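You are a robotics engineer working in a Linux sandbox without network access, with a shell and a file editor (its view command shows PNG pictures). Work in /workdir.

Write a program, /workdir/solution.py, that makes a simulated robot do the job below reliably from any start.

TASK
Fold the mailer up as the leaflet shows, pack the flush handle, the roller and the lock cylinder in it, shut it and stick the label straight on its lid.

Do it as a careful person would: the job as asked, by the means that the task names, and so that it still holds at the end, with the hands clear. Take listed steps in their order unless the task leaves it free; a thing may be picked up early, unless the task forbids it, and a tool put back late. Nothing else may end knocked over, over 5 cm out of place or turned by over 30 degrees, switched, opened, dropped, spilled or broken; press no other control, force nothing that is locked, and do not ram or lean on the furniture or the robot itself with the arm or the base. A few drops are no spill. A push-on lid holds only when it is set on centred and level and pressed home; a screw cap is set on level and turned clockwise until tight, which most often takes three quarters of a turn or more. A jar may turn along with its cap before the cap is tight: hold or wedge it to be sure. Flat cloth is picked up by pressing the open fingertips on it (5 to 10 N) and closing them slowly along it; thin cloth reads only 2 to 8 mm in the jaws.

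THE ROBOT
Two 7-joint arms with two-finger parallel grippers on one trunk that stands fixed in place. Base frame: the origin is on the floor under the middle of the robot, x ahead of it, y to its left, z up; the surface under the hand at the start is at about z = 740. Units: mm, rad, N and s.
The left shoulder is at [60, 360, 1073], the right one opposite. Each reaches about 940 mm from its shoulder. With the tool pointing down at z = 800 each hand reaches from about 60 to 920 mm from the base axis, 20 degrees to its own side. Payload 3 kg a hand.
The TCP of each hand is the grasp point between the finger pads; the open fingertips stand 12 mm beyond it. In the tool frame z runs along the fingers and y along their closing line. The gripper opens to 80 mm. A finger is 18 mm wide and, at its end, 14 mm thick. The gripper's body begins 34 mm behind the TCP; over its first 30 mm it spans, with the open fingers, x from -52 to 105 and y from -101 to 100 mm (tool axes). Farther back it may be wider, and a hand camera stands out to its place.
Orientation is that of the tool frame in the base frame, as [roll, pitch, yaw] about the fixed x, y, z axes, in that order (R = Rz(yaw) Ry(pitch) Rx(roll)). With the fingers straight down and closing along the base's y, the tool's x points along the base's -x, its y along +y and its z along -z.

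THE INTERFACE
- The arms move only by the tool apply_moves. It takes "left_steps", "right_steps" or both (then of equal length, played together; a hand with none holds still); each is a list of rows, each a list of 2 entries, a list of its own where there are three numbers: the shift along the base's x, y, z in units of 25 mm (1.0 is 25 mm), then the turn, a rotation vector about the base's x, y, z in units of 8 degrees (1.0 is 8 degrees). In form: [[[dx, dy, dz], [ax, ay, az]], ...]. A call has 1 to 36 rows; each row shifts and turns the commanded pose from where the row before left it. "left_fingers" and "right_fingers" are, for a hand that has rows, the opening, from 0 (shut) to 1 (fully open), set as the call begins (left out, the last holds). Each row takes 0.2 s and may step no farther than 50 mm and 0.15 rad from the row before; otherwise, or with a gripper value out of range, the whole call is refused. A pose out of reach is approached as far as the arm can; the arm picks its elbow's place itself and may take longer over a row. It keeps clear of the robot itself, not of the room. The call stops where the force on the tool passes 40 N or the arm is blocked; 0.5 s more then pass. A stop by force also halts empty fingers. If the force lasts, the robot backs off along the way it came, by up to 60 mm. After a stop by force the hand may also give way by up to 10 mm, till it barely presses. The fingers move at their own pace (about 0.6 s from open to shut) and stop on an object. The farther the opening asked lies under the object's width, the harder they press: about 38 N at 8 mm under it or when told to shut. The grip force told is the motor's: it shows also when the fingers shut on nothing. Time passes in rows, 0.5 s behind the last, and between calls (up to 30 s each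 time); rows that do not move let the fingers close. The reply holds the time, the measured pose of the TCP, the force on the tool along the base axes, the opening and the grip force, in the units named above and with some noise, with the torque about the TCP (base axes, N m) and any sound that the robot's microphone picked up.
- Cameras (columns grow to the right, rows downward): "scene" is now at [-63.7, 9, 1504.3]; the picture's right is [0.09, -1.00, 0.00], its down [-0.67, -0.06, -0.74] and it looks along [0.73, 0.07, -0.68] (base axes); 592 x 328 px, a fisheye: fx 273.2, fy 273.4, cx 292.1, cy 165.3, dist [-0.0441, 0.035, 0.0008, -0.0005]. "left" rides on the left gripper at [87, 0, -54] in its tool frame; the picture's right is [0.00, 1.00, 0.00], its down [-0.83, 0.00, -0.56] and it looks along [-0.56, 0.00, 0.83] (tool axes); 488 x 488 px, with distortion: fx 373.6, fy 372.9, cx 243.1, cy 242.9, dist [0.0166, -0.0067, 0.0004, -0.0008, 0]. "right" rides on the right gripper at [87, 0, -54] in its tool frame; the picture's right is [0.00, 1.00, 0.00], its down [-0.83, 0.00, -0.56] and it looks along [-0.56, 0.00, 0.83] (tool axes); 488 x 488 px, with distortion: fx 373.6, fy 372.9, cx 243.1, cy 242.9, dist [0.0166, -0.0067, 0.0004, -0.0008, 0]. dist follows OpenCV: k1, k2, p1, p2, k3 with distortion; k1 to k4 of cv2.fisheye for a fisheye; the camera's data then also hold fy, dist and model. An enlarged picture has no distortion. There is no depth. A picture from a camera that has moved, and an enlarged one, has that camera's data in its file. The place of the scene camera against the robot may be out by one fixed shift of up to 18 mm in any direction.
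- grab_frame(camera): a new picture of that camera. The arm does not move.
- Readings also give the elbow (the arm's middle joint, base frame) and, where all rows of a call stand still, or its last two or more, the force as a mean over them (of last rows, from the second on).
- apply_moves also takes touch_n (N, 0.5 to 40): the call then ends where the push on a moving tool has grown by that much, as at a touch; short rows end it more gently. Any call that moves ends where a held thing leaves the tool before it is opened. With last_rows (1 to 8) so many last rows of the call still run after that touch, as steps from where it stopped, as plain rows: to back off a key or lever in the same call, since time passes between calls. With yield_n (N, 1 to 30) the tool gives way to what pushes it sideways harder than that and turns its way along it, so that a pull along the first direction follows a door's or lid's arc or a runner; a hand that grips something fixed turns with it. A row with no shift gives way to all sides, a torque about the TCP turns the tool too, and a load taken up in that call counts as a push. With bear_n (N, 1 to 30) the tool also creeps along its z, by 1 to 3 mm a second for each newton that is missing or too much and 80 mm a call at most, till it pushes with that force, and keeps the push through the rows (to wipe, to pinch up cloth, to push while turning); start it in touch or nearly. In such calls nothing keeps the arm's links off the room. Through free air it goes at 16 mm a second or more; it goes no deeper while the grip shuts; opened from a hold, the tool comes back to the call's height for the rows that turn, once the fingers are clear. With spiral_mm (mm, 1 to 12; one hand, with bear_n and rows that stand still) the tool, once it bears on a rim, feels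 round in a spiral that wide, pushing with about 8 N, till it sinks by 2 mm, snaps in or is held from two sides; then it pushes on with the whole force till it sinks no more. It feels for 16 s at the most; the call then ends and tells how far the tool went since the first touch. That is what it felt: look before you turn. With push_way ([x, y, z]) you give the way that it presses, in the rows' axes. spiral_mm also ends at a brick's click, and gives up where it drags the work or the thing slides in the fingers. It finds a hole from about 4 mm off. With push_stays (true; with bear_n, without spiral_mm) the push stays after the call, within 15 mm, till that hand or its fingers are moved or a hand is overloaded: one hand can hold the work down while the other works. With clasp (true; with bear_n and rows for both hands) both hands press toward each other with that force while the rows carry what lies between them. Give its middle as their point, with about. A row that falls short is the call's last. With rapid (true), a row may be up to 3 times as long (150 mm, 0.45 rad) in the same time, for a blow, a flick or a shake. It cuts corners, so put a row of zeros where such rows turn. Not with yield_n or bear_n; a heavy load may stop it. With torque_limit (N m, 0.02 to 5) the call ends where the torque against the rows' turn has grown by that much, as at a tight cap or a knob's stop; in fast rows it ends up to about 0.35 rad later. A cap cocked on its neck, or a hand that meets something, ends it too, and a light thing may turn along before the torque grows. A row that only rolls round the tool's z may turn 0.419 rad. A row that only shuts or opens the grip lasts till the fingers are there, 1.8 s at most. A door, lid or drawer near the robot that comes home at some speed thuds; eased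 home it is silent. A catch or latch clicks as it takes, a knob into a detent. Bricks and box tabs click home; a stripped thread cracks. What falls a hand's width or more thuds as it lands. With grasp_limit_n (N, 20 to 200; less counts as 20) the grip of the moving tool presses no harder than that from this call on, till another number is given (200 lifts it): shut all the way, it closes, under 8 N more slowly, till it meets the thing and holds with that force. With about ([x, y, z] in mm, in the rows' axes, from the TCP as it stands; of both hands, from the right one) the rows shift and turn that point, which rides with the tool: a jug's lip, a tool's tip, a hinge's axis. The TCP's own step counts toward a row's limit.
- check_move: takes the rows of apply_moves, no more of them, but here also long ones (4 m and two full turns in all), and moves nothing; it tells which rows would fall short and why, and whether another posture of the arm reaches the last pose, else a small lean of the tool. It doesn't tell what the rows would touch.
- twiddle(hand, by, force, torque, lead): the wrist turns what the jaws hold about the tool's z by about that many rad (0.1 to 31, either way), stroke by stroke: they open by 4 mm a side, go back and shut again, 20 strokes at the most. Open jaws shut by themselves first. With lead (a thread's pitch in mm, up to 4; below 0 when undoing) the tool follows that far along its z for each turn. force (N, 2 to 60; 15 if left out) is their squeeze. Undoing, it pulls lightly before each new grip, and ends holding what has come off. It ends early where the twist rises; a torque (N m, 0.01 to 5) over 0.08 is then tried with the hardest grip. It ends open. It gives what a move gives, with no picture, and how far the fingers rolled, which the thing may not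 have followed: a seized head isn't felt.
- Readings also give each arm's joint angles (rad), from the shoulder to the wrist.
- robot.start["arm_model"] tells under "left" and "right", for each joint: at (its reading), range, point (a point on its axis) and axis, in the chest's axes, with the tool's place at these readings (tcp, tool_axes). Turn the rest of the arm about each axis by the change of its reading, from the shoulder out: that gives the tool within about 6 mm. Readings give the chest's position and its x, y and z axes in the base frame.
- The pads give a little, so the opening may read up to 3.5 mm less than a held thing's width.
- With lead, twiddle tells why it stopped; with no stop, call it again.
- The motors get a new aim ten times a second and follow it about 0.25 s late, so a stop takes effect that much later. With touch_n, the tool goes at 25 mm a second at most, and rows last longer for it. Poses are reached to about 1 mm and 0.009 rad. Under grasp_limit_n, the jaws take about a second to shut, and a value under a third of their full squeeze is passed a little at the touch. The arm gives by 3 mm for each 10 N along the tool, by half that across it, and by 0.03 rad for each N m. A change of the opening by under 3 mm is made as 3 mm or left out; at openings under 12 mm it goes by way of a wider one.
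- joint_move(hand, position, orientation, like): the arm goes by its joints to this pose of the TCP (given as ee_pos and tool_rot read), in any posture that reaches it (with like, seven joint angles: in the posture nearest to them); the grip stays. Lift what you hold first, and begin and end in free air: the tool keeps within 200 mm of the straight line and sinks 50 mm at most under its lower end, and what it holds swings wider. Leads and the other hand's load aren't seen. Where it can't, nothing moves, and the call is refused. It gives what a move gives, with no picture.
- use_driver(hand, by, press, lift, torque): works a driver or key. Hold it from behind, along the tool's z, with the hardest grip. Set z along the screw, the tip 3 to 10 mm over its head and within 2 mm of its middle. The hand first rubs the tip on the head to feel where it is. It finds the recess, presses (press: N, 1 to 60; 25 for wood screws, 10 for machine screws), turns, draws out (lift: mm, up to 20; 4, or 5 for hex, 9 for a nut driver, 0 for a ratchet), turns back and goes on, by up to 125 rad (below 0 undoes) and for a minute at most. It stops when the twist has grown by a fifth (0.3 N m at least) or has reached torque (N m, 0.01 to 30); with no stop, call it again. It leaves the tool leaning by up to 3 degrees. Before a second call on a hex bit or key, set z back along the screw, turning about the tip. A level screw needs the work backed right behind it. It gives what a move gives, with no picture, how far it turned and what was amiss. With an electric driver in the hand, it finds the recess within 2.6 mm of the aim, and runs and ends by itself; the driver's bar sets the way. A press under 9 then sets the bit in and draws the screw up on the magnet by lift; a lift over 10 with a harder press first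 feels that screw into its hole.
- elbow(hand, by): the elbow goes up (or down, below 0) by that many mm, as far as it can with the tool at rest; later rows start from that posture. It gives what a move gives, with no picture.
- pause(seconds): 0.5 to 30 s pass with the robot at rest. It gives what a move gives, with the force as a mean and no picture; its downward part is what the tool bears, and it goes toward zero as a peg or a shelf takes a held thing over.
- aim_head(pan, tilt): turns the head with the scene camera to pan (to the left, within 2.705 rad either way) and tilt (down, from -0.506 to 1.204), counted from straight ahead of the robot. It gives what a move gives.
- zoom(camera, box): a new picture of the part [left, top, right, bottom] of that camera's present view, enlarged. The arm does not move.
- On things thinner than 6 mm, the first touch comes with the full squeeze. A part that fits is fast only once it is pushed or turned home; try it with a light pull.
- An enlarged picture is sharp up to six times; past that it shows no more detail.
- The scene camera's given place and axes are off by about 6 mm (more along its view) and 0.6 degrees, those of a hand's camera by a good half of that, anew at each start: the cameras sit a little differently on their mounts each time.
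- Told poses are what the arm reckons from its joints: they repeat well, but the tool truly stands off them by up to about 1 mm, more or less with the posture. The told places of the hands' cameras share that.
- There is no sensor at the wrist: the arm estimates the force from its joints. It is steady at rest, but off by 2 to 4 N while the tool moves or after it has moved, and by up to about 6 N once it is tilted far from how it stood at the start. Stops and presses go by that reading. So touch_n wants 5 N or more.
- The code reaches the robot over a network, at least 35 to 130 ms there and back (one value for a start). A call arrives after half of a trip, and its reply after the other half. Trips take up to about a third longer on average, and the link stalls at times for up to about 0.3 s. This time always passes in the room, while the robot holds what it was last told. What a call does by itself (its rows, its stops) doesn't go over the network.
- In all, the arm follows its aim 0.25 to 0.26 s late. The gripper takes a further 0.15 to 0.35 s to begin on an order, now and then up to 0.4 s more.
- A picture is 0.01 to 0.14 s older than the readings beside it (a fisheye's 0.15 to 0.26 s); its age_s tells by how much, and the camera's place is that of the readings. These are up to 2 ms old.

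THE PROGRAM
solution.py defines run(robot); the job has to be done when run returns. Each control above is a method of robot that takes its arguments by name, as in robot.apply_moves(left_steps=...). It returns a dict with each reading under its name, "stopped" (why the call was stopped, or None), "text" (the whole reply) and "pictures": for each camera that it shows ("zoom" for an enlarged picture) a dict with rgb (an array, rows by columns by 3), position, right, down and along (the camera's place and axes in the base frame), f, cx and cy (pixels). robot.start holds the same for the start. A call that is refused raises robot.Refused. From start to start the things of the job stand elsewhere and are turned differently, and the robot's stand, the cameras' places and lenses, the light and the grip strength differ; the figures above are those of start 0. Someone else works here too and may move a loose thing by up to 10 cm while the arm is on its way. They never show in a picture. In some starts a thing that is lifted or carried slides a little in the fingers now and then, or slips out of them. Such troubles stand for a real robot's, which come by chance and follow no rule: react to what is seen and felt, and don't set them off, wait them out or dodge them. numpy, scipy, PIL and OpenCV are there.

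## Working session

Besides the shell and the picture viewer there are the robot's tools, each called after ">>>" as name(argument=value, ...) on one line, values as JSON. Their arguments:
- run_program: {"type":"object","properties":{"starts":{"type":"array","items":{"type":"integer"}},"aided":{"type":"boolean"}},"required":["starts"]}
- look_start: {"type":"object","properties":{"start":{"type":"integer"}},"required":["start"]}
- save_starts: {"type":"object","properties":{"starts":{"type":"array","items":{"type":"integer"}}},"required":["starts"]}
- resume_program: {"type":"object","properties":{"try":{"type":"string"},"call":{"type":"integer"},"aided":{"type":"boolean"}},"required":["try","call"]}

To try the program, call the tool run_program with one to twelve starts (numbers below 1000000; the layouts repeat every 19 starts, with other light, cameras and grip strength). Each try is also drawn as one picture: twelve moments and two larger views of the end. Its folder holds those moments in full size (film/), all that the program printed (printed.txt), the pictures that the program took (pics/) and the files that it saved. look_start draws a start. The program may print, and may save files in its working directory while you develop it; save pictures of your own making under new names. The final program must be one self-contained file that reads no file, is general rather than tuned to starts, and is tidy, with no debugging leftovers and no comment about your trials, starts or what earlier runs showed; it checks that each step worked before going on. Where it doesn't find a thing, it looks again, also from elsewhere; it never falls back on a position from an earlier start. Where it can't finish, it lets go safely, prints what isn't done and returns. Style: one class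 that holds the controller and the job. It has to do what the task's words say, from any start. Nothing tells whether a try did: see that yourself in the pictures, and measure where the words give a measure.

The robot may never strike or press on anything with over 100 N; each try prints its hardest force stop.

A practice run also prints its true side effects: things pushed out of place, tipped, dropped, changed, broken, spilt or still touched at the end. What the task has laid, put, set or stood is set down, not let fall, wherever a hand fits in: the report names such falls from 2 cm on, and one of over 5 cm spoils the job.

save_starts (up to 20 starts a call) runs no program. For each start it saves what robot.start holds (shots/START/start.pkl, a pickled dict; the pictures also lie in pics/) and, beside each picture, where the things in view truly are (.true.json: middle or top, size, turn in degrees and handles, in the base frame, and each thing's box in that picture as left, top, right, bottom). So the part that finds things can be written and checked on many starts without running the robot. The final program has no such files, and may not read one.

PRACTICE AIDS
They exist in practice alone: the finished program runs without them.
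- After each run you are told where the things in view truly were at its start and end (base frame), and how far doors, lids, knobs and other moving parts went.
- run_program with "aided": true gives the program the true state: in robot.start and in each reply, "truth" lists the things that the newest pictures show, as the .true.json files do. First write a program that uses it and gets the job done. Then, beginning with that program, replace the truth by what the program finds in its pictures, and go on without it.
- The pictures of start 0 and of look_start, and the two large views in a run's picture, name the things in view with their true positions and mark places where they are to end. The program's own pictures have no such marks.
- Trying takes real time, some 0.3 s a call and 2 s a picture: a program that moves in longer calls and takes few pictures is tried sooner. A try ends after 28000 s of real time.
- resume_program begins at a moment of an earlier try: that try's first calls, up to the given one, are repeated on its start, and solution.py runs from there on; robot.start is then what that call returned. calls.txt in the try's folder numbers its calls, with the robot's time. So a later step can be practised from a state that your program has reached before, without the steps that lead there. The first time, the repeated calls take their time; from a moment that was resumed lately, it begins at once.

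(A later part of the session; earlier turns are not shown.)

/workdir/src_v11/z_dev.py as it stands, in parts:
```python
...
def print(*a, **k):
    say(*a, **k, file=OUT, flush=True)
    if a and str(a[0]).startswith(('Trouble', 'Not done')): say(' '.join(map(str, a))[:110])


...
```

View /workdir/va.png

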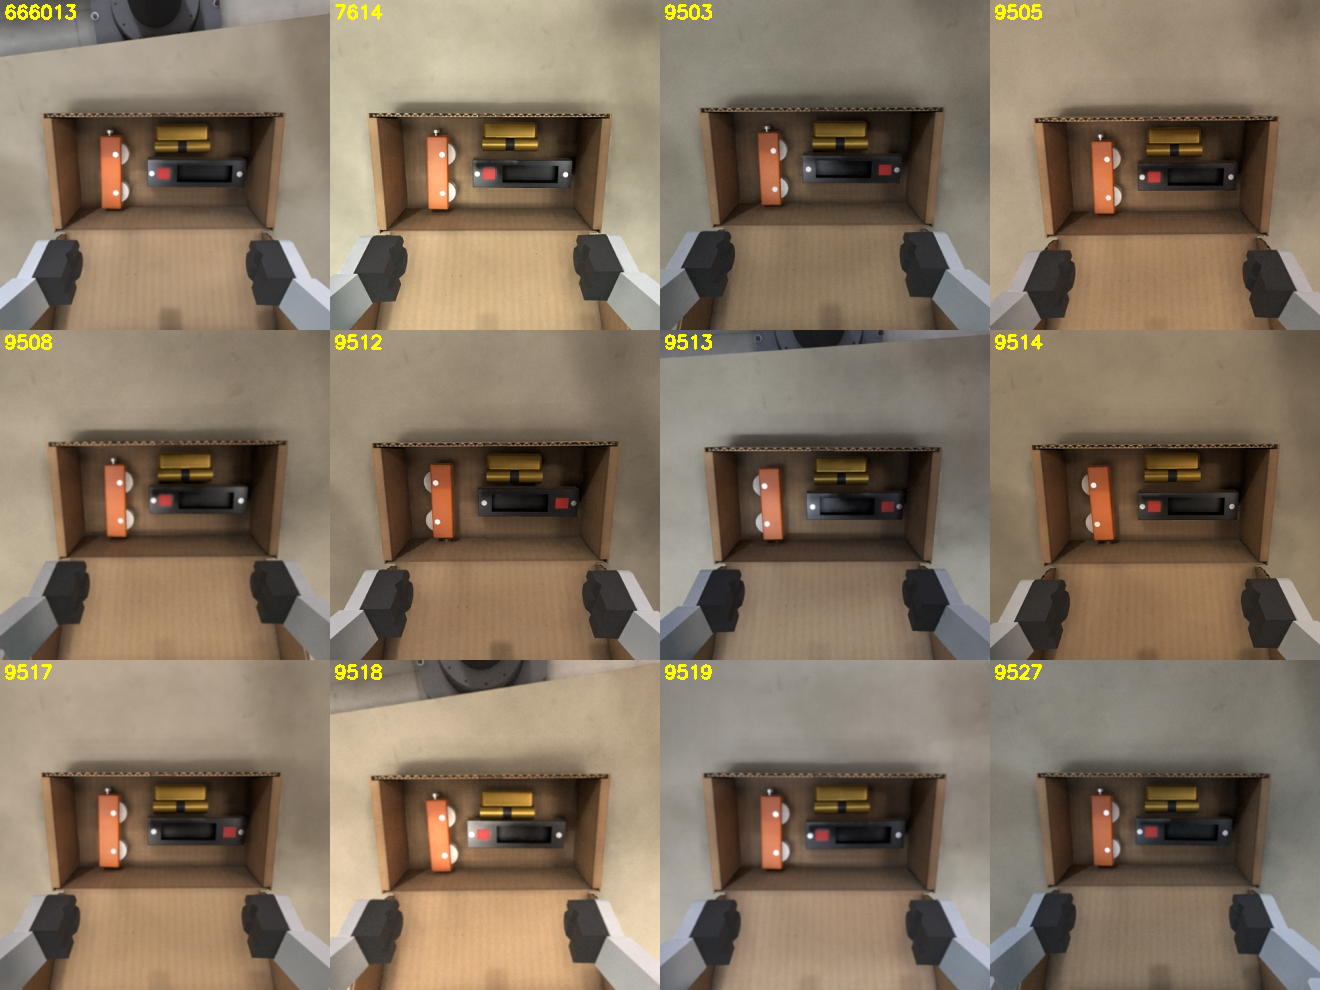

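View /workdir/vb.png

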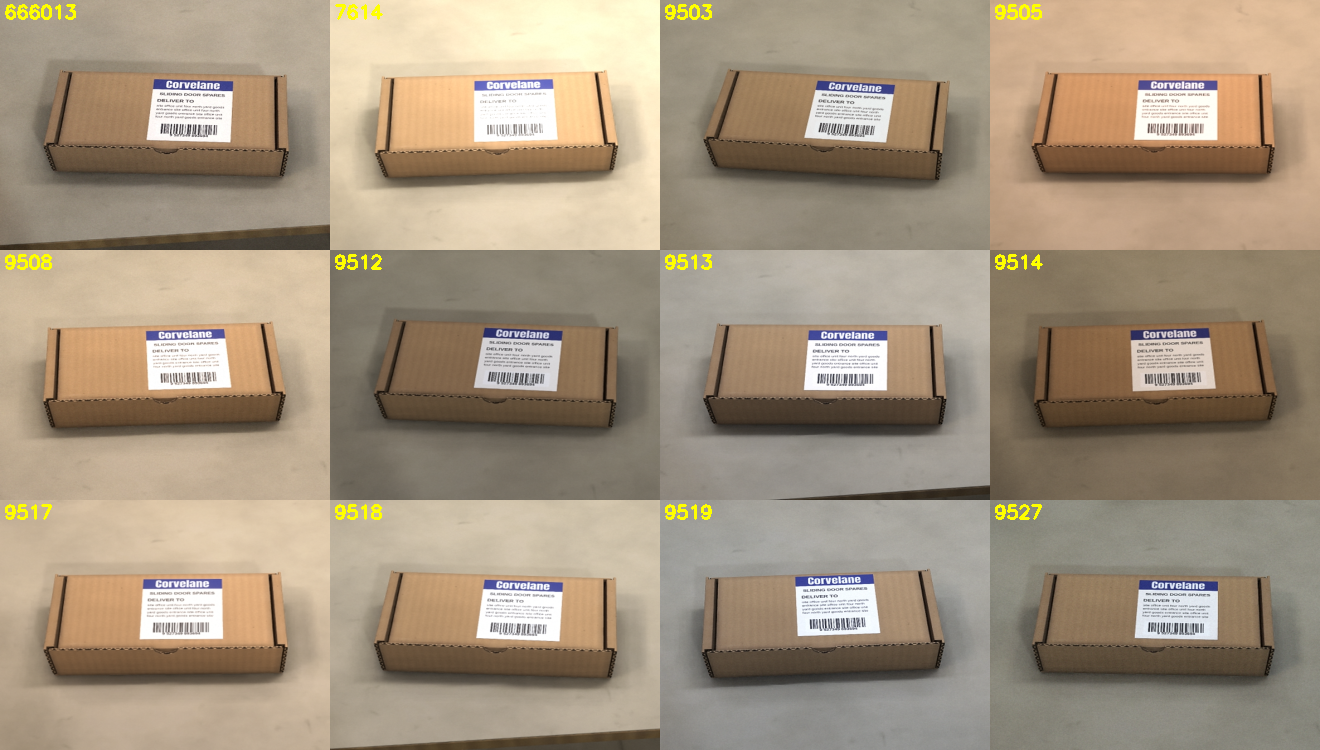

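```bash
cd /workdir && cat g3.py && ls | head -80 && ls tries 2>/dev/null | tail -15
```

```text
import sys,glob,cv2,numpy as np
run=sys.argv[1]; A=[];B=[]
for d in sorted(glob.glob(f'runs/{run}_start*')):
    P=sorted(glob.glob(d+'/pics/*.png'),key=lambda f:int(f.split('/')[-1].split('_')[0]))
    L=[f for f in P if f.endswith('left.png')]; Z=[f for f in P if f.endswith('zoom.png')]
    for f,o,sz in ((L[-3],A,(330,330)),(Z[-1],B,(330,250))):
        im=cv2.resize(cv2.imread(f),sz,interpolation=cv2.INTER_AREA)
        cv2.putText(im,d.split('start')[1],(4,18),0,0.6,(0,255,255),2); o.append(im)
for o,n in ((A,'va.png'),(B,'vb.png')):
    while len(o)%4: o.append(o[0]*0)
    cv2.imwrite(n,np.vstack([np.hstack(o[i:i+4]) for i in range(0,len(o),4)]))
b1.py
b10.py
b11.py
b2.py
b3.py
b4.py
b5.py
b6.py
b7.py
b8.py
b9.py
before_tidy.py
build.py
c1.py
c2.py
c3.py
c4.py
c5.py
crop.py
d1.py
dev.py
e1.py
e2.py
e3.py
e4.py
e5.py
ed.py
edges.json
exp.py
f1.py
f2.py
f3.py
final_v10.py
final_v11.py
g1.py
g2.py
g3.py
g4.py
h1.py
h2.py
h3.py
h4.py
h5.py
h6.py
h7.py
h8.py
h9.py
i1.py
i2.py
i3.py
ik.py
lg.sh
lib0.py
lib1.py
lk.py
m1.py
m2.py
m3.py
mock.py
model.py
mont.py
ms.sh
o1.txt
o2.txt
off.py
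opt1.py
p1.py
p2.py
p3.py
p4.py
p5.py
p6.py
pics
runs
shots
solution.py
src
src_v1
src_v10
```

```bash
cd /workdir && python3 - <<'E'
import glob,cv2
d=glob.glob('runs/123_start9519*')[0]
P=sorted(glob.glob(d+'/pics/*.png'),key=lambda f:int(f.split('/')[-1].split('_')[0]))
print(P[-6:])
Z=[f for f in P if f.endswith('zoom.png')]
im=cv2.imread(Z[-1]); print(im.shape)
cv2.imwrite('v9519.png',cv2.resize(im,None,fx=1100/im.shape[1],fy=1100/im.shape[1],interpolation=cv2.INTER_CUBIC))
E
ls runs/123_start9519*; cat runs/123_start9519*/printed.txt | tail -20; grep -n "def " solution.py | tail -45
```

```text
['runs/123_start9519/pics/599_zoom.png', 'runs/123_start9519/pics/607_zoom.png', 'runs/123_start9519/pics/608_zoom.png', 'runs/123_start9519/pics/609_zoom.png', 'runs/123_start9519/pics/614_zoom.png', 'runs/123_start9519/pics/631_zoom.png']
(592, 592, 3)
calls.txt
film
film.png
pics
printed.txt
solution.py
1615:    def raise_back_wall(self):
1617:        def first(wall):
1620:        def second(share):
1637:    def lift_outer_wall(self, hand):
1641:        def pose(wall, handle, pull=0.0):
1653:    def roll_side(self, hand):
1661:        def pose(x, z, tilt, opening):
1664:        def under(wall):
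1671:        def bear(push, opening):
1704:    def lock_side(self, hand):
1708:    def fold_right_side(self):
1724:    def fold_left_side(self):
1736:    def on_lid(lid, pose):
1741:    def lid_angle(self):
1744:    def hold_tray(self, hand):
1748:    def fold_tuck(self):
1750:        def pose(lid, tuck):
1762:    def fold_wing(self, hand):
1767:        def pose(angle, radius=40):
1783:    def in_tray(self, name):
1790:    def pack(self, name):
1795:        def way(pose):
1826:    def raise_lid(self):
1832:        def pose(lid, gap=0):
1847:    def shut_lid(self):
1856:        def astride(lid, tuck, reach):
1861:        def pressing(lid, pitch, dz=0):
1883:    def slanted(rise, hold):
1889:    def on_label(self, bend, angle, rise, hold, opening=0):
1895:    def laying(self, rise, hold):
1904:    def peel_label(self):
1906:        def on_end(rise, hold, angle, opening, dy=0, dz=0):
1910:        def path(rise, hold):
1915:        def whole(rise, hold, slope):
1948:    def lay_label(self):
1961:    def label_on_lid(self):
1968:    def put_label_on(self):
1979:    def press_label(self):
1996:    def steps(self):
2023:    def review(self, goals):
2034:    def draw_back(self, hand):
2041:    def get_clear(self):
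2058:    def attempt(self, name, action, goals):
2076:    def run(self):
2088:def run(robot):
```

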